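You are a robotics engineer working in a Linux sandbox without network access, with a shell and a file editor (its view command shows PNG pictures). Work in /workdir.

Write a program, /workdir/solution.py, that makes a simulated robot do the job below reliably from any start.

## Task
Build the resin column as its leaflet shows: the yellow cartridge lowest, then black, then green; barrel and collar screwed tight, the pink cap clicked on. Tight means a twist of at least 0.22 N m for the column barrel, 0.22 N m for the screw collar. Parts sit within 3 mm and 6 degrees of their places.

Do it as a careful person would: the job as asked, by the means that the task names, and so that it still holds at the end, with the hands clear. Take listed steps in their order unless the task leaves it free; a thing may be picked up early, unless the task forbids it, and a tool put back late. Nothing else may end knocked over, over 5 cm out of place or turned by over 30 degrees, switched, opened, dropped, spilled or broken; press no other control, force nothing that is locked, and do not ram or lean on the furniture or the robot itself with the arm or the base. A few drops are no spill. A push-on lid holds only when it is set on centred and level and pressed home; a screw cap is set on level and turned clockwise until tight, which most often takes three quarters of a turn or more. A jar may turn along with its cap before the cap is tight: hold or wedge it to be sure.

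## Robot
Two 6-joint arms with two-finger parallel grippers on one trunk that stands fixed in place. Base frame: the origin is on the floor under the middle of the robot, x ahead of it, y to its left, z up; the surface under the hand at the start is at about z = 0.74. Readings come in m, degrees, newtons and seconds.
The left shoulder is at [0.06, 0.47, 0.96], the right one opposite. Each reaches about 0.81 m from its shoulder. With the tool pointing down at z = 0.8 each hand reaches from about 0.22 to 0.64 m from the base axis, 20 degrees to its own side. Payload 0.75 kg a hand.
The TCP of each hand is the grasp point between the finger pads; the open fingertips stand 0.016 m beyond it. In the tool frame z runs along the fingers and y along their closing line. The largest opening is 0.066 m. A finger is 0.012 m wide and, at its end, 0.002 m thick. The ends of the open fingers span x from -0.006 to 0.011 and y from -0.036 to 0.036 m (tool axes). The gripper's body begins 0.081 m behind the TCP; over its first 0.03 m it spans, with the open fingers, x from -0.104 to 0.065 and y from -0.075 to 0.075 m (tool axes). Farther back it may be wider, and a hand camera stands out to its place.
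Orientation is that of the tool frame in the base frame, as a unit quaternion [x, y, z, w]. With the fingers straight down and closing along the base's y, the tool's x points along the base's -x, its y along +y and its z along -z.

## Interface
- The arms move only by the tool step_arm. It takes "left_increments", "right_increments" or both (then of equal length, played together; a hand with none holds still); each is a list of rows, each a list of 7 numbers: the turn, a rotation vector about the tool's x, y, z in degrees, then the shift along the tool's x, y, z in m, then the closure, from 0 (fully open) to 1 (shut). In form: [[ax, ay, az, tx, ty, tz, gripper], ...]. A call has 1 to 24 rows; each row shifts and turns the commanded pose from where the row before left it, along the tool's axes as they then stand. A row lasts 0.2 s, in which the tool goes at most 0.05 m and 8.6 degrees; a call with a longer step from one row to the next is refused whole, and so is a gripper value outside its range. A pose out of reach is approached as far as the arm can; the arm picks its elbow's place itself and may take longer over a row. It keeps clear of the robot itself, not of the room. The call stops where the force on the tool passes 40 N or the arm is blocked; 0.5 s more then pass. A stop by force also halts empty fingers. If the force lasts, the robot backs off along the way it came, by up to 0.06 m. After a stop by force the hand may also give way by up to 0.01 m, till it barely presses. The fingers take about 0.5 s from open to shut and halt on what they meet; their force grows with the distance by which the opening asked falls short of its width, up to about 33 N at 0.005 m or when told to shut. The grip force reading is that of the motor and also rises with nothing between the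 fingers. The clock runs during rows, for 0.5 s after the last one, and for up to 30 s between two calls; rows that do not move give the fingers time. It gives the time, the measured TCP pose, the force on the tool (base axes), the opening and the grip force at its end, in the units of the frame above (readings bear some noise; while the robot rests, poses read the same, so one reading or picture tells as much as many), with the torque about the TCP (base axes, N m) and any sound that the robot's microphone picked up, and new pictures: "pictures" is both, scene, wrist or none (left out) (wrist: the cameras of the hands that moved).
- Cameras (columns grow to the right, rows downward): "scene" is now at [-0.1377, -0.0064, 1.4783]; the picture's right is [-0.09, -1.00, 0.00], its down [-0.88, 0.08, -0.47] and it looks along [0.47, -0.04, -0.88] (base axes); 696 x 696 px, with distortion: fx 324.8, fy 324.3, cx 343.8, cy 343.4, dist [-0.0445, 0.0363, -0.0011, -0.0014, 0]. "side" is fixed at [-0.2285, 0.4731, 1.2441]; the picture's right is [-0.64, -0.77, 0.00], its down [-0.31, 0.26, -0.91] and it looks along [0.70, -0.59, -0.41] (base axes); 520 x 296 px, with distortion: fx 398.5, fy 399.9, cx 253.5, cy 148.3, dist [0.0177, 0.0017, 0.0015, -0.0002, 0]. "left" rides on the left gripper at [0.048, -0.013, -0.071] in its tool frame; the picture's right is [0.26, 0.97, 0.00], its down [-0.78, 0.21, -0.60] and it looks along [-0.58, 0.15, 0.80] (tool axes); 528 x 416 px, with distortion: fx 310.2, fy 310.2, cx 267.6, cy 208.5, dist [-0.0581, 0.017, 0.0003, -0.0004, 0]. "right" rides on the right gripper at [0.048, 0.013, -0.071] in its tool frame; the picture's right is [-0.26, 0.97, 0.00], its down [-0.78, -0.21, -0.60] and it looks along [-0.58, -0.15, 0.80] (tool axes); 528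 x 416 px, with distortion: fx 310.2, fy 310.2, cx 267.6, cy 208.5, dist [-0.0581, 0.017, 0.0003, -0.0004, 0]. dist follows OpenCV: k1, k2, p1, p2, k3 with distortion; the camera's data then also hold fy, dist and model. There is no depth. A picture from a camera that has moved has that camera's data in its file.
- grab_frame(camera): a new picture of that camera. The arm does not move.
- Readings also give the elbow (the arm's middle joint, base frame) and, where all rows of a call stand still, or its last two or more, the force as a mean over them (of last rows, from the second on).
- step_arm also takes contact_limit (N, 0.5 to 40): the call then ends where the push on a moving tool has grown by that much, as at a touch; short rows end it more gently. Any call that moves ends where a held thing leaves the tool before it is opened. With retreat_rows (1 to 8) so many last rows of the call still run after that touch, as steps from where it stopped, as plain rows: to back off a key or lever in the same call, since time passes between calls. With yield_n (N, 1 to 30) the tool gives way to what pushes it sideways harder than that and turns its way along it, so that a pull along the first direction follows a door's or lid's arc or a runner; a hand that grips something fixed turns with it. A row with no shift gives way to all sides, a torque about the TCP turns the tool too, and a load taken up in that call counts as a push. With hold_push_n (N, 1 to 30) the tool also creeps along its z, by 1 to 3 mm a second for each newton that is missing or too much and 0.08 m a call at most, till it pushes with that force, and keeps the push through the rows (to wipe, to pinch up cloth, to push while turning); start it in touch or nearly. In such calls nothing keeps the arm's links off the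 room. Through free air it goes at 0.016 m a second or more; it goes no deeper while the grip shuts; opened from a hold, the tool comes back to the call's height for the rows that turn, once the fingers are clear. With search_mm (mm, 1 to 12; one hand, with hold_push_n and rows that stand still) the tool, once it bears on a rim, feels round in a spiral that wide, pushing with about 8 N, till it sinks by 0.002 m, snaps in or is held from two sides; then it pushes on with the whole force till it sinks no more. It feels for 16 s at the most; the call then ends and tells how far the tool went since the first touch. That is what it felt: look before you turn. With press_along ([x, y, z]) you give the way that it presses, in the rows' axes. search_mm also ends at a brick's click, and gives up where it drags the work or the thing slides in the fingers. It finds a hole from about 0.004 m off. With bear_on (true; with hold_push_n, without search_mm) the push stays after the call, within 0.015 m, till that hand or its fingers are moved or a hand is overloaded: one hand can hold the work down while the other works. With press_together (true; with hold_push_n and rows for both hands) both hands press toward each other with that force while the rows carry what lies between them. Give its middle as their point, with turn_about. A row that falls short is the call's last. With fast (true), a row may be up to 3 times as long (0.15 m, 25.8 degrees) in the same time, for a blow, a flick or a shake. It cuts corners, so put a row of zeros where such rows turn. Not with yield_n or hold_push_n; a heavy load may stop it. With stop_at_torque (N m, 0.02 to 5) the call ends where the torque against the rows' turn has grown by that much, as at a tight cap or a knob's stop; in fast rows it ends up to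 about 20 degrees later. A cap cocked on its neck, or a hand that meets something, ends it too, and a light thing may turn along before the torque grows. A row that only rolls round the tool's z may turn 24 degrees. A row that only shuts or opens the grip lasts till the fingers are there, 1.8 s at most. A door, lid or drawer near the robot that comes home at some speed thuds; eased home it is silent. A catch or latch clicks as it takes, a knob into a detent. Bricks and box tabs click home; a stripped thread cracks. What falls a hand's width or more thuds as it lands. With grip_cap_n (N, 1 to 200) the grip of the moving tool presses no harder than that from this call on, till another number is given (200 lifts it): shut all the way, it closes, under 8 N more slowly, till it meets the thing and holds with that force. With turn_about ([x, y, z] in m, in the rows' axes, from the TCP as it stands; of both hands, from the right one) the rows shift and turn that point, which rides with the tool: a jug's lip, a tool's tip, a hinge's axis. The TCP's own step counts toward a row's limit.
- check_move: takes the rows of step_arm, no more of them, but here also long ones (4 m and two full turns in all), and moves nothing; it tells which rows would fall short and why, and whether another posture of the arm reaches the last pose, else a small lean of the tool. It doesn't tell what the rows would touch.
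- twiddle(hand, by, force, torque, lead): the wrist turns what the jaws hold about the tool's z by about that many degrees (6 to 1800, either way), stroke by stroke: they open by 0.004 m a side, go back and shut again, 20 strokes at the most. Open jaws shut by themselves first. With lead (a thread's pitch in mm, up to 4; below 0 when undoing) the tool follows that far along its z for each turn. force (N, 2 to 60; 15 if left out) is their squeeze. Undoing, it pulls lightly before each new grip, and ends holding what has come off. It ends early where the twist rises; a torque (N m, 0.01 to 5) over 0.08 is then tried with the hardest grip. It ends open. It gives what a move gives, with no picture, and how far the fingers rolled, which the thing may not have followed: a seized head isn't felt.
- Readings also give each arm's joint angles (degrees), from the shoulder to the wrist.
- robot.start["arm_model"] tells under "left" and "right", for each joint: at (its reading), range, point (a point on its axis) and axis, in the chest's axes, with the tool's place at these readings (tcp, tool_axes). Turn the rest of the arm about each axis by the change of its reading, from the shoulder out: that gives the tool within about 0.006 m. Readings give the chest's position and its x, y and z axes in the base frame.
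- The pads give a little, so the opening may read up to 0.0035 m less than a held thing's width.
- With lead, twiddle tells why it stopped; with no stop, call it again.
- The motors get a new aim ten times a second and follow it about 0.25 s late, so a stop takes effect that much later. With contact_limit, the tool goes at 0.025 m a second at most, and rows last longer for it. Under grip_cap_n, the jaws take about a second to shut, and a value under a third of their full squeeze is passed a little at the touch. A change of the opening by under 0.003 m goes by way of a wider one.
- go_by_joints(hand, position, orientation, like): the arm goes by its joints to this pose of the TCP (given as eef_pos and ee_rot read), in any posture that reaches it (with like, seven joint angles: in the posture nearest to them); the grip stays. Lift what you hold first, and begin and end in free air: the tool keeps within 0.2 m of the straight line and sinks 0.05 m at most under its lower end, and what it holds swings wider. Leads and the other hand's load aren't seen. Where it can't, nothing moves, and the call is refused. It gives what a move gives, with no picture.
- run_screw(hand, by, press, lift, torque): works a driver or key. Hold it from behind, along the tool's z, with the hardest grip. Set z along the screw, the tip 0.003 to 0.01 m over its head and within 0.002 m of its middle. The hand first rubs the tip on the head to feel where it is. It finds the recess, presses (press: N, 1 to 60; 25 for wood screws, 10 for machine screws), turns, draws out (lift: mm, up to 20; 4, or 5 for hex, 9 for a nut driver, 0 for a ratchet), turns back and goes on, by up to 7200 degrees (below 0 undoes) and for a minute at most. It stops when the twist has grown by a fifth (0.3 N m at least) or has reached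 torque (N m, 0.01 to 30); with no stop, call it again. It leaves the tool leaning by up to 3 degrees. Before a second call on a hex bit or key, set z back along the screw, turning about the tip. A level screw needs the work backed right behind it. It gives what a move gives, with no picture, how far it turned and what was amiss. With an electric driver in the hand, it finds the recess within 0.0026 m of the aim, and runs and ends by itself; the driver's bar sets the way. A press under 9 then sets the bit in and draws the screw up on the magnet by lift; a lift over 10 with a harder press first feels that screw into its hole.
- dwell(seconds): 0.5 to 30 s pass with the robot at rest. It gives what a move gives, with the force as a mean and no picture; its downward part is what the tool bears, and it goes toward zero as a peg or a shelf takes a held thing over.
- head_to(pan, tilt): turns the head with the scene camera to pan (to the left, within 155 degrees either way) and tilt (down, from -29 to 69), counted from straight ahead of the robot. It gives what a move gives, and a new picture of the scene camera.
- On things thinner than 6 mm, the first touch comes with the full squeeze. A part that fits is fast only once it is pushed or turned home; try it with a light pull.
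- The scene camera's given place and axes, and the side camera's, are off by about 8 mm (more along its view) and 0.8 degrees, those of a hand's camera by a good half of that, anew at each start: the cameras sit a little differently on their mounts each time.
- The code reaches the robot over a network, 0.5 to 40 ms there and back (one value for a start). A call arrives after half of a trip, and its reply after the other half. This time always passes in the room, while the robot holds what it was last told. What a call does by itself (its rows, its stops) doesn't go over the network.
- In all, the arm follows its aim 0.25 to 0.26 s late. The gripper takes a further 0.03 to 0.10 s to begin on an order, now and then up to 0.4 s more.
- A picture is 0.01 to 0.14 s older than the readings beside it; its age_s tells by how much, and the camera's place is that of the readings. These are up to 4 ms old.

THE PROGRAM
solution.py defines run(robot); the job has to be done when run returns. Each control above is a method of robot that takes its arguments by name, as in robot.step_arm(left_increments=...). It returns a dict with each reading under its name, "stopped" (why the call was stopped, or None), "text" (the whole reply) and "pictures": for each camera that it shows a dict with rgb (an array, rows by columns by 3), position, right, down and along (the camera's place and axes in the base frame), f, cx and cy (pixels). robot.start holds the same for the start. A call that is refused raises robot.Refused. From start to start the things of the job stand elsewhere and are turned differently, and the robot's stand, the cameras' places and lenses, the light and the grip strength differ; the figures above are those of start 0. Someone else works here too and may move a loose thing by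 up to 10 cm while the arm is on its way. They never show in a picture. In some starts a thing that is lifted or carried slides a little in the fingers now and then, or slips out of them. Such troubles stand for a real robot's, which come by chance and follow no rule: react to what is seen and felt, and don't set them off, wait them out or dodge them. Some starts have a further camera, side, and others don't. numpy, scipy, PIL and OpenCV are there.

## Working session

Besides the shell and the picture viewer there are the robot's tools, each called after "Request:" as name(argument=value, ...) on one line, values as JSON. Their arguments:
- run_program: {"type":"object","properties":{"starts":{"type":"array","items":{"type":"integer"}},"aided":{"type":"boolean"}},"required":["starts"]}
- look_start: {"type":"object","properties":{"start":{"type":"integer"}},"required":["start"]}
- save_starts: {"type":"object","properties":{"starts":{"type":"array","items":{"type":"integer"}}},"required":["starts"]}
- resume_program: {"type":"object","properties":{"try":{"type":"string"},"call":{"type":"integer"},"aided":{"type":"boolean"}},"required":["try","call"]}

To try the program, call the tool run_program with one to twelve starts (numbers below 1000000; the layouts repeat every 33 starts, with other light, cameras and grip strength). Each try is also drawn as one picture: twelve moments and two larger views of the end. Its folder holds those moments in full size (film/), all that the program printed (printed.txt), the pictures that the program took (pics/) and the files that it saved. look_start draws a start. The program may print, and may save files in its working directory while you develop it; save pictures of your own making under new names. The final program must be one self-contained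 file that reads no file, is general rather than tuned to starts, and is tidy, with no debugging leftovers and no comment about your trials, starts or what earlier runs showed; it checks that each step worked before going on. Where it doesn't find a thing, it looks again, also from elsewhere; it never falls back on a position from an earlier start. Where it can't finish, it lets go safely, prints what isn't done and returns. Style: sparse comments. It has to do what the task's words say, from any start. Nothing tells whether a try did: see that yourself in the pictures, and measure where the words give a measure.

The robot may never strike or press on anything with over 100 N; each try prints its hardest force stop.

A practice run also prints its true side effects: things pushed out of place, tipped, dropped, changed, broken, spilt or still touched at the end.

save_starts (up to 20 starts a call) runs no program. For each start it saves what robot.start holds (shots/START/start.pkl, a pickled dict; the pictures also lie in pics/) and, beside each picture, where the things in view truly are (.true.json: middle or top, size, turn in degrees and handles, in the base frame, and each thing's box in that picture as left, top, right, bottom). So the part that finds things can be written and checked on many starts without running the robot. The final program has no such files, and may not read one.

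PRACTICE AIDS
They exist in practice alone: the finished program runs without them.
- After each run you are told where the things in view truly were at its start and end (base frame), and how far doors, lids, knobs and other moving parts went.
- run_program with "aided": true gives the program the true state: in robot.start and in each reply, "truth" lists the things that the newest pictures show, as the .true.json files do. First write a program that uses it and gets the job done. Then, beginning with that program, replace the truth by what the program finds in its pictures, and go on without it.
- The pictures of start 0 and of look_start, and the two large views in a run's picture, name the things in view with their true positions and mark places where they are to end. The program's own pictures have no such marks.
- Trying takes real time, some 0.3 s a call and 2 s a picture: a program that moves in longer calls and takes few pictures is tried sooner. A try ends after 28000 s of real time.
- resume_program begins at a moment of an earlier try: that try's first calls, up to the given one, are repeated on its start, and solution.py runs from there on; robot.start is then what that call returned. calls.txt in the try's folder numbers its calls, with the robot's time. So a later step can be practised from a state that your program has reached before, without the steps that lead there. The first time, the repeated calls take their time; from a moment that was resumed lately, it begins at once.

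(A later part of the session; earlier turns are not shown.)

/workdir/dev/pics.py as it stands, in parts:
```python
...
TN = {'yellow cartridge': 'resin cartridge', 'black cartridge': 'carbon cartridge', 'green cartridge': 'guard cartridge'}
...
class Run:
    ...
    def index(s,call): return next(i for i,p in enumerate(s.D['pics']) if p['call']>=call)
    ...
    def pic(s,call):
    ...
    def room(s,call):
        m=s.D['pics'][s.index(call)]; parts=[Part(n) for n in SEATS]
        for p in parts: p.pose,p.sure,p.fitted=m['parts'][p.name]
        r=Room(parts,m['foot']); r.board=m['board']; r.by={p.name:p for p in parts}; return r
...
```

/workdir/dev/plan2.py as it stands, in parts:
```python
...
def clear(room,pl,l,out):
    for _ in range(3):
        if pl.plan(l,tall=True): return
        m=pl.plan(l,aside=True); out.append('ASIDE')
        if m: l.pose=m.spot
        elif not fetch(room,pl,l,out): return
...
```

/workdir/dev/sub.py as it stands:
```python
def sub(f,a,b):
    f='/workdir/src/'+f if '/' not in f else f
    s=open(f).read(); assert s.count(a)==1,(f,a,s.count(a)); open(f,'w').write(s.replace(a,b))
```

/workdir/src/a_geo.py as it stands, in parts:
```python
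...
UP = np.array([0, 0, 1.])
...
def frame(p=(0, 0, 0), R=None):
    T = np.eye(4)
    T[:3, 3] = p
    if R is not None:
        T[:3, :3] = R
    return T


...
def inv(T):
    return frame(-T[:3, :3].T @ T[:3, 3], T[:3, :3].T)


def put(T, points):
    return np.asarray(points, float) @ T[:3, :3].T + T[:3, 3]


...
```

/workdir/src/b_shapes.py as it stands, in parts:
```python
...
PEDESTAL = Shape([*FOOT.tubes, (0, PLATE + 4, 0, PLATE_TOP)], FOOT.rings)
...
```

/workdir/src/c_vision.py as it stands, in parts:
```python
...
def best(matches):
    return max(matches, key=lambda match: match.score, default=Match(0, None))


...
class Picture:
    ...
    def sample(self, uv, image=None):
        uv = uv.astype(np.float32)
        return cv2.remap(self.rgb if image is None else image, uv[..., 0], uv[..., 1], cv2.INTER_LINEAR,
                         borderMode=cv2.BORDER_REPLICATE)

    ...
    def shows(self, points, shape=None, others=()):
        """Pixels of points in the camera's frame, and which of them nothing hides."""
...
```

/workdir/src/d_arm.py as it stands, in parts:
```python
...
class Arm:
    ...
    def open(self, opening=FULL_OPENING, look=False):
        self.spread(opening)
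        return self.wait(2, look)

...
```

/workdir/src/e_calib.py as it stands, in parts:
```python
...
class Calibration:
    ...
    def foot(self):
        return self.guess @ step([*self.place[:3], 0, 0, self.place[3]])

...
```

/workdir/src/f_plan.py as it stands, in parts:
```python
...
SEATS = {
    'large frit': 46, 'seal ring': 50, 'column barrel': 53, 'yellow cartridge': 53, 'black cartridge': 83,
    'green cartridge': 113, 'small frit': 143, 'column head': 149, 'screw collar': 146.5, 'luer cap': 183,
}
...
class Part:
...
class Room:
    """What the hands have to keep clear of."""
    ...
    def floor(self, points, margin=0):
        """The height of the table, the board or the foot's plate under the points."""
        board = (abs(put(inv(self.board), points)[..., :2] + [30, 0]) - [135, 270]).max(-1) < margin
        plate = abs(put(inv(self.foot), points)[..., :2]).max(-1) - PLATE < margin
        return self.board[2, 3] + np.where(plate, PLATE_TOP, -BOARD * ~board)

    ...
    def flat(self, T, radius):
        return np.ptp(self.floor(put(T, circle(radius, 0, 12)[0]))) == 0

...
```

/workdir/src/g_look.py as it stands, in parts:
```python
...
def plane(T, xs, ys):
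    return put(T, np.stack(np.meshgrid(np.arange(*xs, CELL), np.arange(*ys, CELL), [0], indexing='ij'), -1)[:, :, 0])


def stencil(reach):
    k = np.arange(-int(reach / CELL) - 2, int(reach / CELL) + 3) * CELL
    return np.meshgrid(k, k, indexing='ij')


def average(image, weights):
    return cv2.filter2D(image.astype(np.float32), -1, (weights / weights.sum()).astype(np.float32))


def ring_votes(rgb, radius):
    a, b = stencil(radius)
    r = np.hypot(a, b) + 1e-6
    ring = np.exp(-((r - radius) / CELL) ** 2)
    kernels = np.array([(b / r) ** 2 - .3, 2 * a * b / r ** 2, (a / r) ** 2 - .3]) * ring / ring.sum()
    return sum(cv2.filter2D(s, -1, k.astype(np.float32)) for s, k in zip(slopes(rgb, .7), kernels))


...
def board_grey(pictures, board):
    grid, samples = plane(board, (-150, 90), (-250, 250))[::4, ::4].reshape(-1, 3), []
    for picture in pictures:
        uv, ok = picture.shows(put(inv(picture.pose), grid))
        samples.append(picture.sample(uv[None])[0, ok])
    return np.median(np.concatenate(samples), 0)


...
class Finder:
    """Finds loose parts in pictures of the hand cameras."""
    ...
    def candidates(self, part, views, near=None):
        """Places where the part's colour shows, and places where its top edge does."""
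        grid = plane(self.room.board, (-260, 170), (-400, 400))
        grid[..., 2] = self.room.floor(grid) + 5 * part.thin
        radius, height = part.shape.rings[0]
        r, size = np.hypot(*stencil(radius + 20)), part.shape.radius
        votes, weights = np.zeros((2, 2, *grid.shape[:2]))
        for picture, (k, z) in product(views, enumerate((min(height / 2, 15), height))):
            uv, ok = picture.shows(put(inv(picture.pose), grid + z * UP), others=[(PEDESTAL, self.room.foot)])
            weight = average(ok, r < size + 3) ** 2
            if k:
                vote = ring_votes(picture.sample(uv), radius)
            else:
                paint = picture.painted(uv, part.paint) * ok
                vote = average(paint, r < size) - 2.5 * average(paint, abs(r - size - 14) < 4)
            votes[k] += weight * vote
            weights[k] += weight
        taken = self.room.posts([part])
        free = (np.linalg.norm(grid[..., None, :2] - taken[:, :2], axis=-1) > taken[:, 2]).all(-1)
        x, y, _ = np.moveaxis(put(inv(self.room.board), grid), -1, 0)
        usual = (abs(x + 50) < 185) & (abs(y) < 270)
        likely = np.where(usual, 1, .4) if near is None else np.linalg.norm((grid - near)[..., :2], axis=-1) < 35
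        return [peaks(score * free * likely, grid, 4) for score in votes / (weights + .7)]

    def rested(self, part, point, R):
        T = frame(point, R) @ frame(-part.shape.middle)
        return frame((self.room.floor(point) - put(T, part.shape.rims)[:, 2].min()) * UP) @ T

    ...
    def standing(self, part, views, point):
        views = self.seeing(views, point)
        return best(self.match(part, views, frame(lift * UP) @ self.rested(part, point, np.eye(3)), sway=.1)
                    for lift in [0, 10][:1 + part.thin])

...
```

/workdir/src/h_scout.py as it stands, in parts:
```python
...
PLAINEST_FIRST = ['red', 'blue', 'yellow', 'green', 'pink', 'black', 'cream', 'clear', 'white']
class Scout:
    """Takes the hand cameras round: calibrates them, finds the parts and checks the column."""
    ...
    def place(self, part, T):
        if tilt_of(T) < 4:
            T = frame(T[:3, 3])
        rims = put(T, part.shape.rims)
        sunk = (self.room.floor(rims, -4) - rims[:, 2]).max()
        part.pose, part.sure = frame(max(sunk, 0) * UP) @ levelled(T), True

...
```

```bash
cd /workdir; ls dev; cat dev/dbg.py; cat dev/stock.py; cat dev/realign.py; cat dev/hov.py; cat dev/why.sh; cat dev/pics.py; cat dev/sub.py
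```

```text
a2.py
a3.py
boxpnp.py
cal1.py
cal2.py
cal3.py
cam.py
cap1.py
cap2.py
cap3.py
case.py
crop.py
dbg.py
dyn.py
e1.py
e10.py
e11.py
e12.py
e2.py
e3.py
e4.py
e5.py
e6.py
e7.py
e8.py
e9.py
fing.py
hov.py
kin.py
lib0.py
mkresume.py
mont.py
off.py
pics.py
plan2.py
plantest.py
probe.py
prof.py
realign.py
recal.py
s1.py
src_020
src_022
src_024
src_027
src_029
state.py
stock.py
sub.py
t1.py
t2.py
tq.py
trust.py
v1.py
vis.py
why.sh
x1.py
x2.py
x3.py
x4.py


import pickle, sys, time, traceback
np.set_printoptions(precision=2, suppress=True, linewidth=200)
LOGF = open('log.txt', 'w')
DATA = dict(pics=[], plays=[])
TRUTH = {}
STATE = dict(calls=0, clock=0., job=None, verbose=0)
TN = {'yellow cartridge': 'resin cartridge', 'black cartridge': 'carbon cartridge', 'green cartridge': 'guard cartridge'}


def log(*a):
    print('[%d %.0f]' % (STATE['calls'], STATE['clock']), *[round(float(x), 2) if isinstance(x, (float, np.floating)) else x for x in a], file=LOGF, flush=True)


def truth(name):
    t = TRUTH.get(TN.get(name, name))
    return 'T%s t%s z%s y%s @%d' % ([round(v * 1000) for v in t['centre']], t['tilt'], [round(v * 1000) for v in t['foot_top_z']], t['yaw'], t['call']) if t else ''


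class Spy:
    def __init__(self, robot):
        self.robot, self.Refused = robot, robot.Refused
        self.start = robot.start
        self.see(robot.start)

    def see(self, r):
        STATE['clock'] = r.get('clock', STATE['clock'])
        for t in r.get('truth') or []:
            TRUTH[t['name']] = dict(t, call=STATE['calls'])
        extra = [l for l in r.get('text', '').split('\n') if l and not l.startswith(('clock', 'left', 'right', 'chest', 'head pan', 'stops so far')) and 'icture' not in l]
        if extra and STATE['calls']:
            log('   REPLY', ' | '.join(extra)[:300])

    def __getattr__(self, name):
        def call(**kw):
            r = getattr(self.robot, name)(**kw)
            STATE['calls'] += 1
            self.see(r)
            return r
        return call


_init = Picture.__init__
def _picture(self, data, arm=None):
    _init(self, data, arm)
    self.call = STATE['calls']
    if arm:
        room = STATE['job'].room
        DATA['pics'].append(dict(call=self.call, arm=arm.name, q=self.q, opening=arm.opening, errors=arm.errors.copy(), grey=arm.grey,
                                 held=arm.held and arm.held.name, grasp=None if arm.held is None else arm.grasp.copy(),
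                                 foot=room.foot, board=room.board, truth={k: v for k, v in TRUTH.items() if 'top' not in k},
                                 parts={p.name: (p.pose, p.sure, p.fitted) for p in room.parts}))
Picture.__init__ = _picture


def trace(cls, name, after=None, before=None):
    f = getattr(cls, name)
    def wrapped(self, *a, **kw):
        if before: before(self, *a, **kw)
        r = f(self, *a, **kw)
        if after: after(self, r, *a, **kw)
        return r
    setattr(cls, name, wrapped)


def pose_text(T):
    return 'none' if T is None else '%s tilt %.1f' % (T[:3, 3].round(1), tilt_of(T))
def off(h):
    T = inv(frame(h.axis[:3, 3])) @ h.arm.pose @ h.arm.grasp
    return np.r_[T[:3, 3], np.degrees(T[:2, 2])]
def felt(arm):
    return 'F%s M%s roll %.2f open %.1f' % (arm.reply[arm.name + '_force'], arm.reply[arm.name + '_wrist_torque'], arm.roll_torque, arm.opening)
def found_text(part, m):
    return '%.2f %s' % (m.score, 'none' if m.pose is None else '%s tilt %.1f' % (put(m.pose, part.shape.middle).round(1), tilt_of(m.pose)))

trace(Scout, 'spot_foot', lambda s, r: log('scene foot', pose_text(r), truth('column foot')))
trace(Scout, 'calibrate', lambda s, r, arm, c: log('calibrated', arm.name, r, len(c.sightings), c.solve().max(), arm.errors, c.foot[:3, 3]))
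trace(Scout, 'survey', lambda s, r, arm, v: log('survey', arm.name, [p.call for p in r]))
trace(Scout, 'place', lambda s, r, p, T: log('place', p.name, p.centre.round(1), 'tilt %.1f' % tilt_of(p.pose), truth(p.name)))
trace(Scout, 'locate', before=lambda s, p: log('LOCATE', p.name))
trace(Finder, 'closely', lambda s, r, p, v, pt: log('closely', p.name, pt.round(0), found_text(p, r), truth(p.name)))
trace(Finder, 'follow_up', lambda s, r, p, v: log('seen', p.name, found_text(p, r), (r.pose - p.pose)[:3, 3], truth(p.name)))
trace(Scout, 'face_column', lambda s, r, p, *a: log('column', unstep(inv(s.room.foot) @ r[1]), s.room.foot[:3, 3], truth('column foot')))
MOUNTED = []
trace(Finder, 'mounted', lambda s, r, p, pic, T: MOUNTED.append('%.0f:%.2f' % (r.pose[2, 3] - s.room.foot[2, 3], r.score)))
trace(Scout, 'inspect', lambda s, r, p: log('inspect', p.name, pose_text(r), ' '.join(MOUNTED), truth(p.name)), lambda s, p: MOUNTED.clear())
trace(Finder, 'dropped_in', lambda s, r, p, pic, T: log('dropped in', p.name, r, likeness(p, T, [pic], s.casing), overflow(p, T, [pic])))
def _shut_before(arm, *a, **kw): STATE['shut'] = arm.pose
trace(Arm, 'shut', lambda arm, r, f: log('shut', f, (arm.pose - STATE['shut'])[:3, 3], 'open %.1f' % arm.opening), _shut_before)
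trace(Arm, 'settle', lambda arm, r, point, goal, *a: log('settle', r, STATE['calls'] - STATE['settle'], put(arm.pose, point) - goal), lambda *a: STATE.update(settle=STATE['calls']))
trace(Planner, 'plan', lambda s, r, p, **kw: (r is None or not kw.get('tall')) and log('PLAN', p.name, kw or '', r and '%s cost %.0f tilt %d az %d turn %.0f sweep %d %s' % (r.arm.name, r.cost, r.tilt, r.azimuth, r.turn, r.sweep, pose_text(r.spot))))
trace(Planner, 'any_pinch', lambda s, r, p: log('PINCH', p.name, r and (r[0].name, r[1][:3, 3].round(1), r[1][:3, 2], r[1][:3, 1]), p.pose[:3, 2]))
trace(Planner, 'firm_grip', lambda s, r, arm, p: log('firm', r[0], r[1]))
FITS = []
_fit = fit
def fit(*a, **kw):
    r = _fit(*a, **kw); FITS.append(r); del FITS[:-40]; return r
def _gauge_before(h, p): STATE['grasp'] = h.arm.grasp; FITS.clear()
trace(Hand, 'gauge', lambda h, r, p: log('gauge', unstep(inv(STATE['grasp']) @ h.arm.grasp), '%.2f/%.2f' % (FITS[0].score, best(FITS[1:]).score), 'z %.1f' % h.height, 'open %.1f' % h.arm.opening, truth(h.part.name)), _gauge_before)
trace(Hand, 'align', lambda h, r, *z: log('align', (h.axis - h.room.foot)[:3, 3], FITS[-1].score))
trace(Hand, 'hover', lambda h, r, z, l: log('hover', z, off(h)))
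trace(Hand, 'enter', lambda h, r, z: log('entered', z, off(h)))
trace(Hand, 'sink', lambda h, r, z: log('sunk', z, off(h), felt(h.arm)))
trace(Hand, 'swing', before=lambda h, a, b, f: log('stroke', h.part.turned, off(h), felt(h.arm), 'next', f))
for _n in ('twist', 'click'):
    trace(Hand, _n, lambda h, r, *a: (STATE.update(verbose=0), log('result', r and np.round(r, 2), h.part.fast)), lambda h, *a: STATE.update(verbose=h))
def _play_before(arm, *a, **kw): STATE['pose'], STATE['q'] = arm.pose, arm.q
def _play_after(arm, r, targets, *a, **kw):
    DATA['plays'].append(dict(call=STATE['calls'], arm=arm.name, q0=STATE['q'], q1=arm.q, targets=np.array(targets[-4:]), n=len(targets), held=arm.held and arm.held.name,
                              by=sys._getframe(2).f_code.co_name, joints=arm.reply[arm.name + '_joint angles']))
    if STATE['verbose'] and arm.held:
        log('  strain', off(STATE['verbose']), 'gave %.2f' % unstep(inv(STATE['pose']) @ arm.pose)[5], felt(arm))
trace(Arm, 'play', _play_after, _play_before)
trace(Arm, 'let_go', before=lambda arm: log('let go', arm.held.name))
trace(Job, 'put_away', before=lambda s, arm: log('PUT AWAY', arm.held.name))
trace(Job, '__init__', lambda s, r, robot: STATE.update(job=s))
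_setback = Setback.__init__
def _noted(self, *a): _setback(self, *a); STATE['verbose'] = 0; log('SETBACK', *a)
Setback.__init__ = _noted
_run = run


def run(robot):
    try:
        _run(Spy(robot))
    except Exception as e:
        log(traceback.format_exc()); print(repr(e)[:200])
    finally:
        log('END', *['\n   %s %s' % (p.name, truth(p.name)) for p in STATE['job'].parts])
        pickle.dump(DATA, open('data.pkl', 'wb'))
# stock.py RUNPREFIX: errors of the first stock-taking
import sys,glob,re,numpy as np
for f in sorted(glob.glob('/workdir/data/%s*/log.txt'%sys.argv[1])):
    L=open(f).read().split('\n'); out=[]; errs={}
    for l in L:
        if 'PLAN' in l: break
        if 'SETBACK' in l: out.append('SETBACK')
        if 'LOCATE' in l: out.append('LOC '+l.split('LOCATE ')[1])
        m=re.search(r'closely (.*?) \[.*?\] (\d\.\d\d)',l)
        if m: out.append(m.group(2))
        m=re.search(r'calibrated (\w+) (\w+) (\d+) ([\d.]+)',l)
        if m: out.append('%s/%s/%s'%(m.group(2)[0],m.group(3),m.group(4)))
        m=re.search(r'place (.*?) \[(.*?)\] tilt ([\d.]+) T\[(.*?)\] t(\d+)',l)
        if m: errs[m.group(1)]=np.r_[np.array(m.group(2).split(),float)-np.array(m.group(4).split(','),float),float(m.group(3))-float(m.group(5))]
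    if errs:
        med=np.median(list(errs.values()),0)
        out+=['!%s %s'%(k,(e-med).round(0)) for k,e in errs.items() if np.abs(e-med)[:3].max()>5 or abs(e[3])>6]
    print(f.split('/')[3],' '.join(out))
exec(open('/workdir/dev/pics.py').read())
def cases(names):
    for n in names:
        R=Run(n); P=R.D['pics']
        for c in R.calls('] align'):
            i=R.index(c); room=R.room(c); V=[R.pic(P[j]['call']) for j in (i-1,i)]
            name=P[i]['held']; shape=Scout(None,[],room).column(2 if name=='luer cap' else 1)
            yield n,c,name,room,V,shape
if __name__=='__main__':
    N=[n for n in sorted(os.listdir('data')) if n[:3] in ('031','032')]; sc=[]
    for n,c,name,room,V,shape in cases(N):
        foot=room.foot
        for k in (1,2): a,foot=fit(shape,V[:k],foot,[1.5,1.5,.3,.05,.05,.3],(5,3,2),prior=room.foot)
        b,T=best(fit(shape,V,frame([x,y,0])@room.foot,[3,3,.3,.05,.05,.3],(4,3,2),prior=room.foot) for x in (-3,0,3) for y in (-3,0,3))
        d=(T-foot)[:3,3]; sc.append((a,b))
        if np.linalg.norm(d)>.4 or b<.42: print(n,c,name,V[0].arm.name,'%.2f -> %.2f'%(a,b),d,(T-room.foot)[:3,3])
    print(len(sc),np.percentile(sc,[0,5,25,50],axis=0))
import sys,glob,re,numpy as np,collections
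S=collections.defaultdict(list)
for pre in sys.argv[1:]:
  for f in sorted(glob.glob('/workdir/data/%s*/log.txt'%pre)):
    L=open(f).read().split('\n'); part=None; cur=None
    for l in L:
        m=re.search(r'PLAN (\w+ \w+)',l)
        if m: part=m.group(1); cur=None
        if '] align' in l: cur=dict(settles=0,fails=0,swing=0,stirs=0,start=int(l[1:].split()[0]),run=f.split('/')[3]); prev=''; continue
        if cur is None: continue
        m=re.search(r'settle (\w+) (\d+)',l)
        if m: cur['settles']+=int(m.group(2)); cur['fails']+=m.group(1)=='False'
        m=re.search(r'gauge \[(.*?)\]',l)
        if m:
            v=np.array(m.group(1).split(),float)
            if 'settle' in prev: cur['swing']=max(cur['swing'],abs(v[4]))
            else: cur['stirs']+=1
        prev=l
        if 'let go' in l or 'entered' in l or 'SETBACK' in l or 'firm' in l:
            cur['ok']='SETBACK' not in l; S[part].append(cur); cur=None
for p,v in S.items():
    a=lambda k: np.array([c[k] for c in v])
    print('%-18s n %d ok %d settles mean %.1f max %d fails %d swing>2: %d stirs'%(p,len(v),a('ok').sum(),a('settles').mean(),a('settles').max(),a('fails').sum(),(a('swing')>2).sum()),np.bincount(a('stirs')))
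#!/bin/bash
# why.sh RUN [before] [after]: log lines round each setback
f=/workdir/data/$1/log.txt; [ -f $f ] || f=/workdir/runs/$1/log.txt
grep -v "shut\|settle True\|survey\| strain \|REPLY stopped" $f | grep -B${2:-4} -A${3:-3} "SETBACK" | sed 's/ z\[[0-9, ]*\] y[-0-9.]*//; s/  */ /g' | cut -c1-${4:-170}
exec(open('/workdir/dev/off.py').read())
from PIL import Image
import os
TN = {'yellow cartridge': 'resin cartridge', 'black cartridge': 'carbon cartridge', 'green cartridge': 'guard cartridge'}
def folder(name): return '/workdir/data/'+name if os.path.exists('/workdir/data/'+name) else '/workdir/runs/'+name
class Run:
    def __init__(s, name):
        s.name=name; s.D=pickle.load(open(f'{folder(name)}/data.pkl','rb'))
        s.files=[f for f in sorted(glob.glob(f'{folder(name)}/pics/*.png'),key=lambda f:(int(f.split('/')[-1].split('_')[0]),f)) if '/000_' not in f and 'scene' not in f and 'side' not in f]
        if len(s.files)>len(s.D['pics']):
            keep=[]; it=iter(s.files)
            for m in s.D['pics']:
                c=(forward(m['arm'],m['q'])@step(MOUNT[m['arm']]))[:3,3]
                for f in it:
                    if m['arm'] in f and np.linalg.norm(np.array(json.load(open(f[:-3]+'json'))['position'])*1000-c)<2.5: keep.append(f); break
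            s.files=keep
        s.log=open(f'{folder(name)}/log.txt').read().split('\n')
    def index(s,call): return next(i for i,p in enumerate(s.D['pics']) if p['call']>=call)
    def find(s,text,n=0): return s.calls(text)[n]
    def calls(s,text): return [int(l[1:].split()[0]) for l in s.log if text in l and l[0]=='[']
    def pic(s,call):
        i=s.index(call); m=s.D['pics'][i]; f=s.files[i]
        d=json.load(open(f[:-3]+'json')); d['rgb']=np.array(Image.open(f).convert('RGB'))
        arm=Arm.__new__(Arm); arm.name=m['arm']; arm.errors=m['errors']; arm.q=m['q']; arm.opening=m['opening']
        arm.held=m['held'] and Part(m['held']); arm.grasp=m['grasp']; arm.grey=m.get('grey')
        if arm.grey is None and 'grey' in m:
            late=[p for p in s.D['pics'] if p['arm']==arm.name and p['grey'] is not None]
            if late: arm.grey=late[0]['grey']; arm.errors=late[0]['errors']
        p=Picture(d,arm); p.meta=m; p.file=f; return p
    def room(s,call):
        m=s.D['pics'][s.index(call)]; parts=[Part(n) for n in SEATS]
        for p in parts: p.pose,p.sure,p.fitted=m['parts'][p.name]
        r=Room(parts,m['foot']); r.board=m['board']; r.by={p.name:p for p in parts}; return r
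def crop(p,c,half,size=400,im=None,sc=1):
    im=p.rgb[...,::-1].astype(np.uint8) if im is None else im
    M=np.array([[1,0,0],[0,1,0.]])*size/(2*half*sc); M[:,2]=size/2-(np.array(c)+.5)*size/(2*half)
    return cv2.warpAffine(im,M,(size,size),flags=cv2.INTER_CUBIC)
def around(p,point,mm=45,size=400,items=()):
    c=put(inv(p.pose),point); im=overlay(p,[(s,inv(p.pose)@T) for s,T in items],3) if items else None
    return crop(p,p.pixels(c)[0],mm*310/c[2],size,im,3 if items else 1)
def sub(f,a,b):
    f='/workdir/src/'+f if '/' not in f else f
    s=open(f).read(); assert s.count(a)==1,(f,a,s.count(a)); open(f,'w').write(s.replace(a,b))
```

```bash
cd /workdir; ls data; grep -n "barrel" data/032_start109/log.txt | head -20 | cut -c1-200; python dev/stock.py 032; cat dev/off.py
```

```text
022_start11
022_start12
022_start13
022_start17
022_start20
022_start22
022_start23
022_start25
022_start28
022_start30
022_start4
022_start7
023_start35
023_start4
024_start35
024_start4
027_start11
027_start12
027_start20
027_start25
027_start26
027_start4
029_start50
029_start54
029_start56
029_start59
029_start61
029_start64
030_start100
030_start101
030_start102
030_start104
030_start105
030_start106
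030_start107
030_start108
030_start109
030_start112
030_start113
030_start99
031_start100
031_start107
032_start101
032_start102
032_start104
032_start105
032_start106
032_start108
032_start109
032_start112
032_start113
032_start114
032_start115
032_start99
13:[35 111] LOCATE column barrel
14:[38 149] closely column barrel [636. -11. 793.] 0.32 [657.2 -15.4 784.2] tilt 56.1 T[306, 135, 801] t0 z[748, 854] y127.0 @38
15:[38 149] place column barrel [657.2 -15.4 786. ] tilt 56.1 T[306, 135, 801] t0 z[748, 854] y127.0 @38
72:[112 374] PLAN column barrel  None
73:[112 374] PINCH column barrel None [0.83 0.02 0.56]
84:[124 407] LOCATE column barrel
85:[129 431] closely column barrel [642. -23. 794.] 0.30 [658.5 -15.2 782.2] tilt 57.0 T[865, -197, 22] t88 z[-12, 56] y-156.0 @129
86:[129 431] place column barrel [658.5 -15.2 785.4] tilt 57.0 T[865, -197, 22] t88 z[-12, 56] y-156.0 @129
87:[129 431] PLAN column barrel  None
88:[129 431] PINCH column barrel None [0.84 0.03 0.54]
89:[129 431] SETBACK the column barrel is out of reach
91:[130 444] LOCATE column barrel
92:[135 467] closely column barrel [642. -24. 794.] 0.34 [655.3 -16.6 791.8] tilt 31.8 T[865, -197, 22] t88 z[-12, 56] y-156.0 @135
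93:[135 467] place column barrel [655.3 -16.6 795.4] tilt 31.8 T[865, -197, 22] t88 z[-12, 56] y-156.0 @135
94:[135 467] PLAN column barrel  None
95:[135 467] PINCH column barrel None [0.53 0.01 0.85]
96:[135 467] SETBACK the column barrel is out of reach
98:[136 482] LOCATE column barrel
99:[142 511] closely column barrel [ 454. -100.  799.] 0.09 [455.  -96.5 773.7] tilt 100.0 T[865, -197, 22] t88 z[-12, 56] y-156.0 @142
100:[145 529] closely column barrel [639. -27. 784.] 0.21 [641.5  -2.7 761.3] tilt 90.9 T[865, -197, 22] t88 z[-12, 56] y-156.0 @145
032_start101 T/9/12.09 T/18/14.57
032_start102 T/9/16.33 T/18/17.92 LOC screw collar 0.59 LOC yellow cartridge 0.66 LOC green cartridge 0.31 LOC column head 0.65
032_start104 T/9/10.45 T/18/10.93 LOC green cartridge 0.33 LOC black cartridge 0.43
032_start105 T/9/7.98 T/18/9.68 LOC yellow cartridge 0.62 LOC green cartridge 0.63 LOC luer cap 0.61 LOC column head 0.36
032_start106 T/9/5.36 T/18/5.97 LOC screw collar 0.70 LOC green cartridge 0.45 LOC black cartridge 0.46 LOC column head 0.53
032_start108 T/9/9.62 T/18/19.68 LOC screw collar 0.60 LOC yellow cartridge 0.62 LOC green cartridge 0.35 LOC black cartridge 0.32 LOC column head 0.45
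032_start109 T/9/6.09 T/18/31.39 LOC column barrel 0.32 LOC green cartridge 0.65 LOC luer cap 0.54 !column barrel [ 353. -155.  -15.   56.]
032_start112 T/9/7.95 T/18/17.09 LOC green cartridge 0.61 LOC luer cap 0.53 LOC column head 0.60
032_start113 T/9/9.66 T/18/9.82 LOC column barrel 0.64 LOC screw collar 0.70
032_start114 T/9/8.81 T/18/10.31 LOC yellow cartridge 0.54 LOC green cartridge 0.54 LOC column head 0.67
032_start115 T/9/11.91 T/18/11.47 LOC column barrel 0.62 LOC yellow cartridge 0.69 LOC green cartridge 0.56 LOC column head 0.61
032_start99 T/9/8.81 T/18/14.87 LOC column barrel 0.62 LOC yellow cartridge 0.57 LOC green cartridge 0.60 LOC column head 0.25 0.16 0.32 !column head [-124. -402.   -3.   17.]
import pickle,glob,json,sys,time
for _f in sorted(glob.glob('/workdir/src/[a-y]_*.py')): exec(compile(open(_f).read(),_f,'exec'))
np.set_printoptions(precision=2,suppress=True,linewidth=200)
class Fake:
    def __init__(s,start): s.start=start
def overlay(pic,items,sc=2,im=None):
    if im is None: im=cv2.resize(pic.rgb[...,::-1].astype(np.uint8),None,fx=sc,fy=sc,interpolation=cv2.INTER_CUBIC)
    for shape,C in items:
        for u in pic.trace(shape,C)[1]: cv2.circle(im,tuple(np.round(((u+.5)*sc-.5)*16).astype(int)),14,(255,0,255),-1,cv2.LINE_AA,4)
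    return im
def sheet(ims,cols,f='/tmp/a.png'):
    H=max(i.shape[0] for i in ims);W=max(i.shape[1] for i in ims)
    M=np.zeros((H*((len(ims)+cols-1)//cols),W*cols,3),np.uint8)
    for k,i in enumerate(ims): M[k//cols*H:k//cols*H+i.shape[0],k%cols*W:k%cols*W+i.shape[1]]=i
    cv2.imwrite(f,M)
```

```bash
cd /workdir; cat > dev/restock.py <<'EOF'
# restock.py RUN...: the first stock-taking again, from the saved overview pictures
exec(open('/workdir/dev/pics.py').read())
import re
def overview(R):
    calls=[]
    for l in R.log:
        if 'LOCATE' in l or 'PLAN' in l: break
        m=re.search(r'survey \w+ \[(.*)\]',l)
        if m:
            c=[int(x) for x in m.group(1).split(',')]; calls.append(c)
    out=[]
    for c in calls[-2:]:
        i=R.index(c[0]); out+=[R.D['pics'][i-7]['call']]+c
    last=R.D['pics'][R.index(calls[-1][-1])+1]
    V=[R.pic(c) for c in out]
    for p in V:
        late=[m for m in R.D['pics'] if m['arm']==p.arm.name and m['grey'] is not None][0]
        p.arm.errors=late['errors']; p.mount=p.arm.mount; p.arm.grey=late['grey']
    parts=[Part(n) for n in SEATS]; room=Room(parts,last['foot']); room.board=last['board']
    truth={}
    for m in R.D['pics'][:R.index(calls[-1][-1])+2]: truth.update(m['truth'])
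    return V,room,truth
def true_centre(room,truth,name):
    t=truth.get(TN.get(name,name)); f=truth['column foot']
    return None if t is None else (1000*np.array(t['centre'])+np.r_[room.foot[:2,3]-1000*np.array(f['centre'][:2]),0],t['tilt'])
if __name__=='__main__':
  for n in sys.argv[1:]:
    R=Run(n); V,room,truth=overview(R); F=Finder(room); S=Scout(None,[],room); out=[]; t0=time.time()
    for part in sorted(room.parts, key=lambda part: (PLAINEST_FIRST.index(part.paint), -part.shape.radius)):
        spots=np.concatenate(F.candidates(part,V))
        found=best(F.standing(part,V,s) for s in spots)
        ok=found.score>.45 and room.flat(found.pose,part.shape.radius+4)
        if ok: S.place(part,found.pose)
        tc=true_centre(room,truth,part.name); c=put(found.pose,part.shape.middle)
        e=np.linalg.norm((c-tc[0])) if tc else -1
        if part.name=='column barrel' or ok and e>5: out.append('%s %.2f %s err %.0f near %.0f t%s rel %s'%(part.name,found.score,ok,e,min(np.linalg.norm((spots-tc[0])[:,:2],axis=1)),tc[1],put(inv(room.board),tc[0]).round(0)))
    print(n,' | '.join(out),'%.0fs'%(time.time()-t0),flush=True)
EOF
(python dev/restock.py $(ls data | grep -E "^(027|029|031)") > /tmp/r1.txt 2>&1 & python dev/restock.py $(ls data | grep -E "^032") > /tmp/r2.txt 2>&1; wait); cat /tmp/r1.txt /tmp/r2.txt
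```

```text
027_start11 small frit 0.73 True err 6 near 2 t0 rel [-98. 200.  15.] | column barrel 0.54 True err 3 near 2 t0 rel [-20. 100.  56.] 12s
Traceback (most recent call last):
  File "/workdir/dev/restock.py", line 28, in <module>
    R=Run(n); V,room,truth=overview(R); F=Finder(room); S=Scout(None,[],room); out=[]; t0=time.time()
                           ~~~~~~~~^^^
  File "/workdir/dev/restock.py", line 17, in overview
    late=[m for m in R.D['pics'] if m['arm']==p.arm.name and m['grey'] is not None][0]
         ~~~~~~~~~~~~~~~~~~~~~~~~~~~~~~~~~~~~~~~~~~~~~~~~~~~~~~~~~~~~~~~~~~~~~~~~~~^^^
IndexError: list index out of range
Traceback (most recent call last):
  File "/workdir/dev/restock.py", line 28, in <module>
    R=Run(n); V,room,truth=overview(R); F=Finder(room); S=Scout(None,[],room); out=[]; t0=time.time()
                           ~~~~~~~~^^^
  File "/workdir/dev/restock.py", line 17, in overview
    late=[m for m in R.D['pics'] if m['arm']==p.arm.name and m['grey'] is not None][0]
         ~~~~~~~~~~~~~~~~~~~~~~~~~~~~~~~~~~~~~~~~~~~~~~~~~~~~~~~~~~~~~~~~~~~~~~~~~~^^^
IndexError: list index out of range
```

```bash
cd /workdir; python - <<'EOF'
exec(open('/workdir/dev/sub.py').read())
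sub('/workdir/dev/restock.py',"""        late=[m for m in R.D['pics'] if m['arm']==p.arm.name and m['grey'] is not None][0]
        p.arm.errors=late['errors']; p.mount=p.arm.mount; p.arm.grey=late['grey']
""","""        late=[m for m in R.D['pics'] if m['arm']==p.arm.name][-1]
        p.arm.errors=late['errors']; p.mount=p.arm.mount
    for p in V: p.arm.grey=board_grey([v for v in V if v.arm.name==p.arm.name],last['board'])
""")
EOF
(python dev/restock.py $(ls data | grep -E "^(027|029|031)") > /tmp/r1.txt 2>&1 & python dev/restock.py $(ls data | grep -E "^032") > /tmp/r2.txt 2>&1; wait); cat /tmp/r1.txt /tmp/r2.txt
```

```text
027_start11 small frit 0.73 True err 6 near 2 t0 rel [-98. 200.  15.] | column barrel 0.54 True err 3 near 2 t0 rel [-20. 100.  56.] 19s
027_start12 column barrel 0.49 True err 2 near 8 t0 rel [ 73. 141.  53.] 17s
027_start20 column barrel 0.52 True err 1 near 1 t0 rel [-135.   46.   53.] 19s
027_start25 column barrel 0.61 True err 2 near 3 t0 rel [ 57. 166.  54.] 19s
027_start26 seal ring 0.48 True err 11 near 8 t0 rel [-100. -115.   13.] | yellow cartridge 0.56 True err 11 near 6 t0 rel [ -53. -199.   16.] | column barrel 0.53 True err 3 near 3 t0 rel [ 80. 143.  55.] 20s
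027_start4 column barrel 0.55 False err 2 near 4 t0 rel [ 93. 120.  52.] 18s
029_start50 screw collar 0.54 True err 12 near 8 t0 rel [-120. -216.   10.] | column barrel 0.24 False err 18 near 20 t0 rel [67. 99. 54.] 17s
029_start54 column barrel 0.62 True err 3 near 1 t0 rel [ 56. 164.  56.] 20s
029_start56 screw collar 0.49 True err 6 near 3 t0 rel [   2. -158.   11.] | luer cap 0.49 True err 6 near 2 t0 rel [ -53. -166.    9.] | column barrel 0.44 False err 5 near 8 t0 rel [  83. -107.   54.] 17s
029_start59 column barrel 0.55 False err 2 near 0 t0 rel [ 80. 143.  55.] 17s
029_start61 small frit 0.58 True err 5 near 1 t0 rel [-99. 199.  15.] | column barrel 0.53 True err 5 near 4 t0 rel [ 71. 113.  56.] 17s
029_start64 column barrel 0.53 True err 3 near 3 t0 rel [  38. -121.   55.] 16s
031_start100 column barrel 0.61 True err 1 near 2 t0 rel [ 59. 159.  53.] 11s
031_start107 column barrel 0.60 True err 2 near 3 t0 rel [ 73. 196.  55.] 10s
032_start101 column barrel 0.54 True err 2 near 4 t0 rel [ 76. 170.  54.] 19s
032_start102 column barrel 0.56 True err 2 near 3 t0 rel [ -2. 120.  54.] 18s
032_start104 column barrel 0.12 False err 132 near 128 t0 rel [ 49. 200.  53.] 19s
032_start105 column barrel 0.56 True err 2 near 3 t0 rel [ 10. 182.  54.] 19s
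032_start106 column barrel 0.66 True err 1 near 1 t0 rel [-26. 159.  54.] 20s
032_start108 column barrel 0.58 True err 2 near 2 t0 rel [ -6. 121.  54.] 19s
032_start109 column barrel 0.25 False err 6 near 2 t0 rel [-164.   16.   53.] 19s
032_start112 column barrel 0.57 True err 2 near 4 t0 rel [ 44. 116.  53.] 19s
032_start113 column barrel 0.58 False err 5 near 3 t0 rel [-156.  -10.   56.] 17s
032_start114 column barrel 0.61 True err 2 near 0 t0 rel [ 50. 200.  55.] 17s
032_start115 column barrel 0.60 False err 3 near 5 t0 rel [ 86. 187.  53.] 17s
032_start99 column barrel 0.56 False err 2 near 0 t0 rel [ 82. 140.  52.] 17s
```

```bash
cd /workdir; cat > /tmp/b1.py <<'EOF'
__name__='x'
exec(open('/workdir/dev/restock.py').read())
ims=[]
for n in sys.argv[1:]:
    R=Run(n); V,room,truth=overview(R); F=Finder(room); part=room.parts[2]
    tc,_=true_centre(room,truth,part.name)
    grid = plane(room.board, (-260, 170), (-400, 400)); grid[..., 2] = room.floor(grid)
    res={}
    for radius,z in part.shape.rings:
        votes,weights=np.zeros((2,*grid.shape[:2])); r=np.hypot(*stencil(radius+20))
        for picture in V:
            uv, ok = picture.shows(put(inv(picture.pose), grid + z * UP), others=[(PEDESTAL, room.foot)])
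            w=average(ok,r<26)**2; votes+=w*ring_votes(picture.sample(uv),radius); weights+=w
        res[radius,z]=votes/(weights+.7)
    near=np.linalg.norm((grid-tc)[...,:2],axis=-1)
    def rep(s): return '%.2f/%.2f'%(s[near<6].max(),s[near>25].max())
    print(n,' '.join(rep(s) for s in res.values()),'| all',rep(sum(res.values())/8),'top',rep(sum(list(res.values())[:4])/4),flush=True)
EOF
(python /tmp/b1.py $(ls data | grep -E "^(027|029|031)") > /tmp/r1.txt 2>&1 & python /tmp/b1.py $(ls data | grep -E "^032") > /tmp/r2.txt 2>&1; wait); cat /tmp/r1.txt /tmp/r2.txt
```

```text
027_start11 0.37/0.28 0.38/0.30 0.47/0.29 0.47/0.25 0.46/0.29 0.46/0.26 0.34/0.49 0.38/0.45 | all 0.41/0.21 top 0.42/0.25
027_start12 0.32/0.28 0.33/0.28 0.38/0.26 0.37/0.25 0.37/0.27 0.36/0.26 0.37/0.48 0.35/0.45 | all 0.35/0.21 top 0.35/0.22
027_start20 0.38/0.27 0.37/0.30 0.41/0.25 0.43/0.22 0.40/0.25 0.42/0.24 0.29/0.48 0.26/0.43 | all 0.36/0.22 top 0.39/0.23
027_start25 0.35/0.28 0.32/0.30 0.40/0.30 0.41/0.29 0.39/0.30 0.39/0.31 0.44/0.49 0.41/0.45 | all 0.37/0.24 top 0.36/0.27
027_start26 0.32/0.30 0.28/0.30 0.37/0.25 0.34/0.25 0.37/0.25 0.35/0.26 0.32/0.51 0.37/0.49 | all 0.33/0.21 top 0.33/0.23
027_start4 0.27/0.28 0.23/0.33 0.35/0.27 0.38/0.25 0.32/0.27 0.35/0.24 0.39/0.50 0.39/0.45 | all 0.32/0.21 top 0.30/0.25
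029_start50 0.25/0.32 0.25/0.32 0.27/0.30 0.27/0.31 0.26/0.28 0.25/0.30 0.25/0.41 0.28/0.42 | all 0.25/0.23 top 0.25/0.29
029_start54 0.35/0.27 0.29/0.26 0.41/0.25 0.41/0.24 0.41/0.24 0.41/0.23 0.43/0.49 0.43/0.45 | all 0.38/0.22 top 0.36/0.22
029_start56 0.29/0.29 0.30/0.33 0.39/0.30 0.36/0.26 0.42/0.30 0.41/0.27 0.37/0.51 0.42/0.47 | all 0.36/0.22 top 0.33/0.26
029_start59 0.38/0.28 0.34/0.27 0.42/0.25 0.40/0.26 0.38/0.25 0.37/0.26 0.45/0.50 0.45/0.46 | all 0.39/0.21 top 0.38/0.23
029_start61 0.30/0.29 0.29/0.31 0.41/0.29 0.38/0.28 0.42/0.29 0.39/0.27 0.40/0.47 0.42/0.43 | all 0.37/0.21 top 0.34/0.25
029_start64 0.34/0.27 0.33/0.30 0.44/0.27 0.43/0.24 0.43/0.28 0.42/0.24 0.39/0.48 0.40/0.44 | all 0.39/0.22 top 0.37/0.22
031_start100 0.38/0.28 0.33/0.29 0.41/0.25 0.42/0.25 0.40/0.26 0.40/0.24 0.43/0.51 0.40/0.46 | all 0.38/0.23 top 0.38/0.22
031_start107 0.33/0.27 0.31/0.27 0.38/0.26 0.38/0.26 0.38/0.27 0.36/0.28 0.44/0.51 0.43/0.47 | all 0.36/0.22 top 0.34/0.23
032_start101 0.25/0.30 0.29/0.29 0.37/0.28 0.37/0.25 0.40/0.27 0.40/0.23 0.41/0.48 0.41/0.44 | all 0.35/0.24 top 0.31/0.25
032_start102 0.37/0.31 0.37/0.31 0.42/0.30 0.44/0.30 0.43/0.30 0.42/0.30 0.39/0.50 0.37/0.46 | all 0.39/0.22 top 0.40/0.28
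032_start104 0.26/0.33 0.28/0.33 0.35/0.30 0.35/0.27 0.38/0.28 0.37/0.27 0.40/0.51 0.40/0.48 | all 0.33/0.23 top 0.30/0.27
032_start105 0.33/0.27 0.34/0.28 0.38/0.28 0.38/0.26 0.36/0.30 0.36/0.28 0.38/0.48 0.38/0.45 | all 0.35/0.24 top 0.35/0.24
032_start106 0.41/0.28 0.36/0.32 0.46/0.29 0.48/0.28 0.45/0.28 0.48/0.28 0.43/0.49 0.38/0.45 | all 0.42/0.23 top 0.42/0.27
032_start108 0.37/0.25 0.35/0.28 0.41/0.28 0.43/0.24 0.41/0.27 0.43/0.25 0.43/0.50 0.39/0.46 | all 0.39/0.22 top 0.38/0.23
032_start109 0.33/0.27 0.29/0.27 0.34/0.27 0.29/0.26 0.34/0.27 0.30/0.25 0.27/0.51 0.25/0.46 | all 0.29/0.21 top 0.30/0.23
032_start112 0.35/0.29 0.34/0.34 0.43/0.27 0.43/0.25 0.42/0.27 0.42/0.24 0.44/0.49 0.43/0.44 | all 0.40/0.21 top 0.39/0.22
032_start113 0.32/0.28 0.32/0.28 0.37/0.26 0.34/0.25 0.37/0.25 0.35/0.25 0.25/0.46 0.26/0.43 | all 0.31/0.22 top 0.33/0.24
032_start114 0.32/0.28 0.31/0.28 0.40/0.29 0.38/0.28 0.39/0.31 0.40/0.29 0.46/0.49 0.44/0.46 | all 0.38/0.24 top 0.35/0.24
032_start115 0.33/0.30 0.28/0.31 0.35/0.29 0.34/0.28 0.34/0.29 0.33/0.28 0.38/0.50 0.39/0.45 | all 0.34/0.23 top 0.32/0.24
032_start99 0.30/0.25 0.29/0.27 0.39/0.25 0.38/0.23 0.36/0.24 0.35/0.24 0.42/0.49 0.42/0.45 | all 0.35/0.22 top 0.33/0.21
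```

```bash
cd /workdir; cp -r src dev/src_032; python - <<'EOF'
exec(open('/workdir/dev/sub.py').read())
sub('g_look.py','''        """Places where the part's colour shows, and places where its top edge does."""
        grid = plane(self.room.board, (-260, 170), (-400, 400))
        grid[..., 2] = self.room.floor(grid) + 5 * part.thin
        radius, height = part.shape.rings[0]
        r, size = np.hypot(*stencil(radius + 20)), part.shape.radius
        votes, weights = np.zeros((2, 2, *grid.shape[:2]))
        for picture, (k, z) in product(views, enumerate((min(height / 2, 15), height))):
            uv, ok = picture.shows(put(inv(picture.pose), grid + z * UP), others=[(PEDESTAL, self.room.foot)])
            weight = average(ok, r < size + 3) ** 2
            if k:
                vote = ring_votes(picture.sample(uv), radius)
            else:
''','''        """Places where the part's colour shows, and places where its top edge does, or all edges if it is clear."""
        grid = plane(self.room.board, (-260, 170), (-400, 400))
        grid[..., 2] = self.room.floor(grid, 6) + 5 * part.thin
        rings, size = part.shape.rings[:None if part.paint == 'clear' else 1], part.shape.radius
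        r = np.hypot(*stencil(size + 20))
        votes, weights = np.zeros((2, 2, *grid.shape[:2]))
        for picture, (radius, z) in product(views, [(0, min(rings[0][1] / 2, 15)), *rings]):
            uv, ok = picture.shows(put(inv(picture.pose), grid + z * UP), others=[(PEDESTAL, self.room.foot)])
            k, weight = int(radius > 0), average(ok, r < size + 3) ** 2 / len(rings)
            if k:
                vote = ring_votes(picture.sample(uv), radius)
            else:
''')
sub('g_look.py',"return frame((self.room.floor(point) - put(","return frame((self.room.floor(point, 6) - put(")
EOF
(python dev/restock.py $(ls data | grep -E "^(027|029|031)") > /tmp/r1.txt 2>&1 & python dev/restock.py $(ls data | grep -E "^032") > /tmp/r2.txt 2>&1; wait); cat /tmp/r1.txt /tmp/r2.txt
```

```text
027_start11 small frit 0.73 True err 6 near 2 t0 rel [-98. 200.  15.] | column barrel 0.54 True err 3 near 0 t0 rel [-20. 100.  56.] 21s
027_start12 column barrel 0.51 True err 2 near 3 t0 rel [ 73. 141.  53.] 21s
027_start20 column barrel 0.54 True err 2 near 3 t0 rel [-135.   46.   53.] 20s
027_start25 column barrel 0.61 True err 2 near 3 t0 rel [ 57. 166.  54.] 21s
027_start26 seal ring 0.48 True err 11 near 8 t0 rel [-100. -115.   13.] | yellow cartridge 0.56 True err 11 near 6 t0 rel [ -53. -199.   16.] | column barrel 0.53 True err 2 near 0 t0 rel [ 80. 143.  55.] 21s
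027_start4 column barrel 0.54 False err 2 near 4 t0 rel [ 93. 120.  52.] 21s
029_start50 screw collar 0.54 True err 12 near 8 t0 rel [-120. -216.   10.] | column barrel 0.38 False err 2 near 4 t0 rel [67. 99. 54.] 21s
029_start54 column barrel 0.62 True err 3 near 1 t0 rel [ 56. 164.  56.] 22s
029_start56 screw collar 0.49 True err 6 near 3 t0 rel [   2. -158.   11.] | luer cap 0.49 True err 6 near 2 t0 rel [ -53. -166.    9.] | column barrel 0.45 False err 4 near 6 t0 rel [  83. -107.   54.] 20s
029_start59 column barrel 0.55 False err 2 near 0 t0 rel [ 80. 143.  55.] 21s
029_start61 small frit 0.58 True err 5 near 1 t0 rel [-99. 199.  15.] | column barrel 0.53 True err 4 near 1 t0 rel [ 71. 113.  56.] 20s
029_start64 column barrel 0.54 True err 3 near 2 t0 rel [  38. -121.   55.] 21s
031_start100 column barrel 0.61 True err 1 near 2 t0 rel [ 59. 159.  53.] 16s
031_start107 column barrel 0.60 True err 2 near 1 t0 rel [ 73. 196.  55.] 12s
032_start101 column barrel 0.54 True err 2 near 1 t0 rel [ 76. 170.  54.] 22s
032_start102 column barrel 0.56 True err 2 near 1 t0 rel [ -2. 120.  54.] 21s
032_start104 column barrel 0.59 True err 1 near 1 t0 rel [ 49. 200.  53.] 21s
032_start105 column barrel 0.56 True err 2 near 2 t0 rel [ 10. 182.  54.] 21s
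032_start106 column barrel 0.66 True err 1 near 1 t0 rel [-26. 159.  54.] 21s
032_start108 column barrel 0.58 True err 2 near 2 t0 rel [ -6. 121.  54.] 21s
032_start109 column barrel 0.56 False err 1 near 2 t0 rel [-164.   16.   53.] 22s
032_start112 column barrel 0.57 True err 2 near 4 t0 rel [ 44. 116.  53.] 21s
032_start113 column barrel 0.58 False err 5 near 2 t0 rel [-156.  -10.   56.] 21s
032_start114 column barrel 0.61 True err 2 near 0 t0 rel [ 50. 200.  55.] 22s
032_start115 column barrel 0.60 False err 3 near 3 t0 rel [ 86. 187.  53.] 20s
032_start99 column barrel 0.56 False err 2 near 3 t0 rel [ 82. 140.  52.] 22s
```

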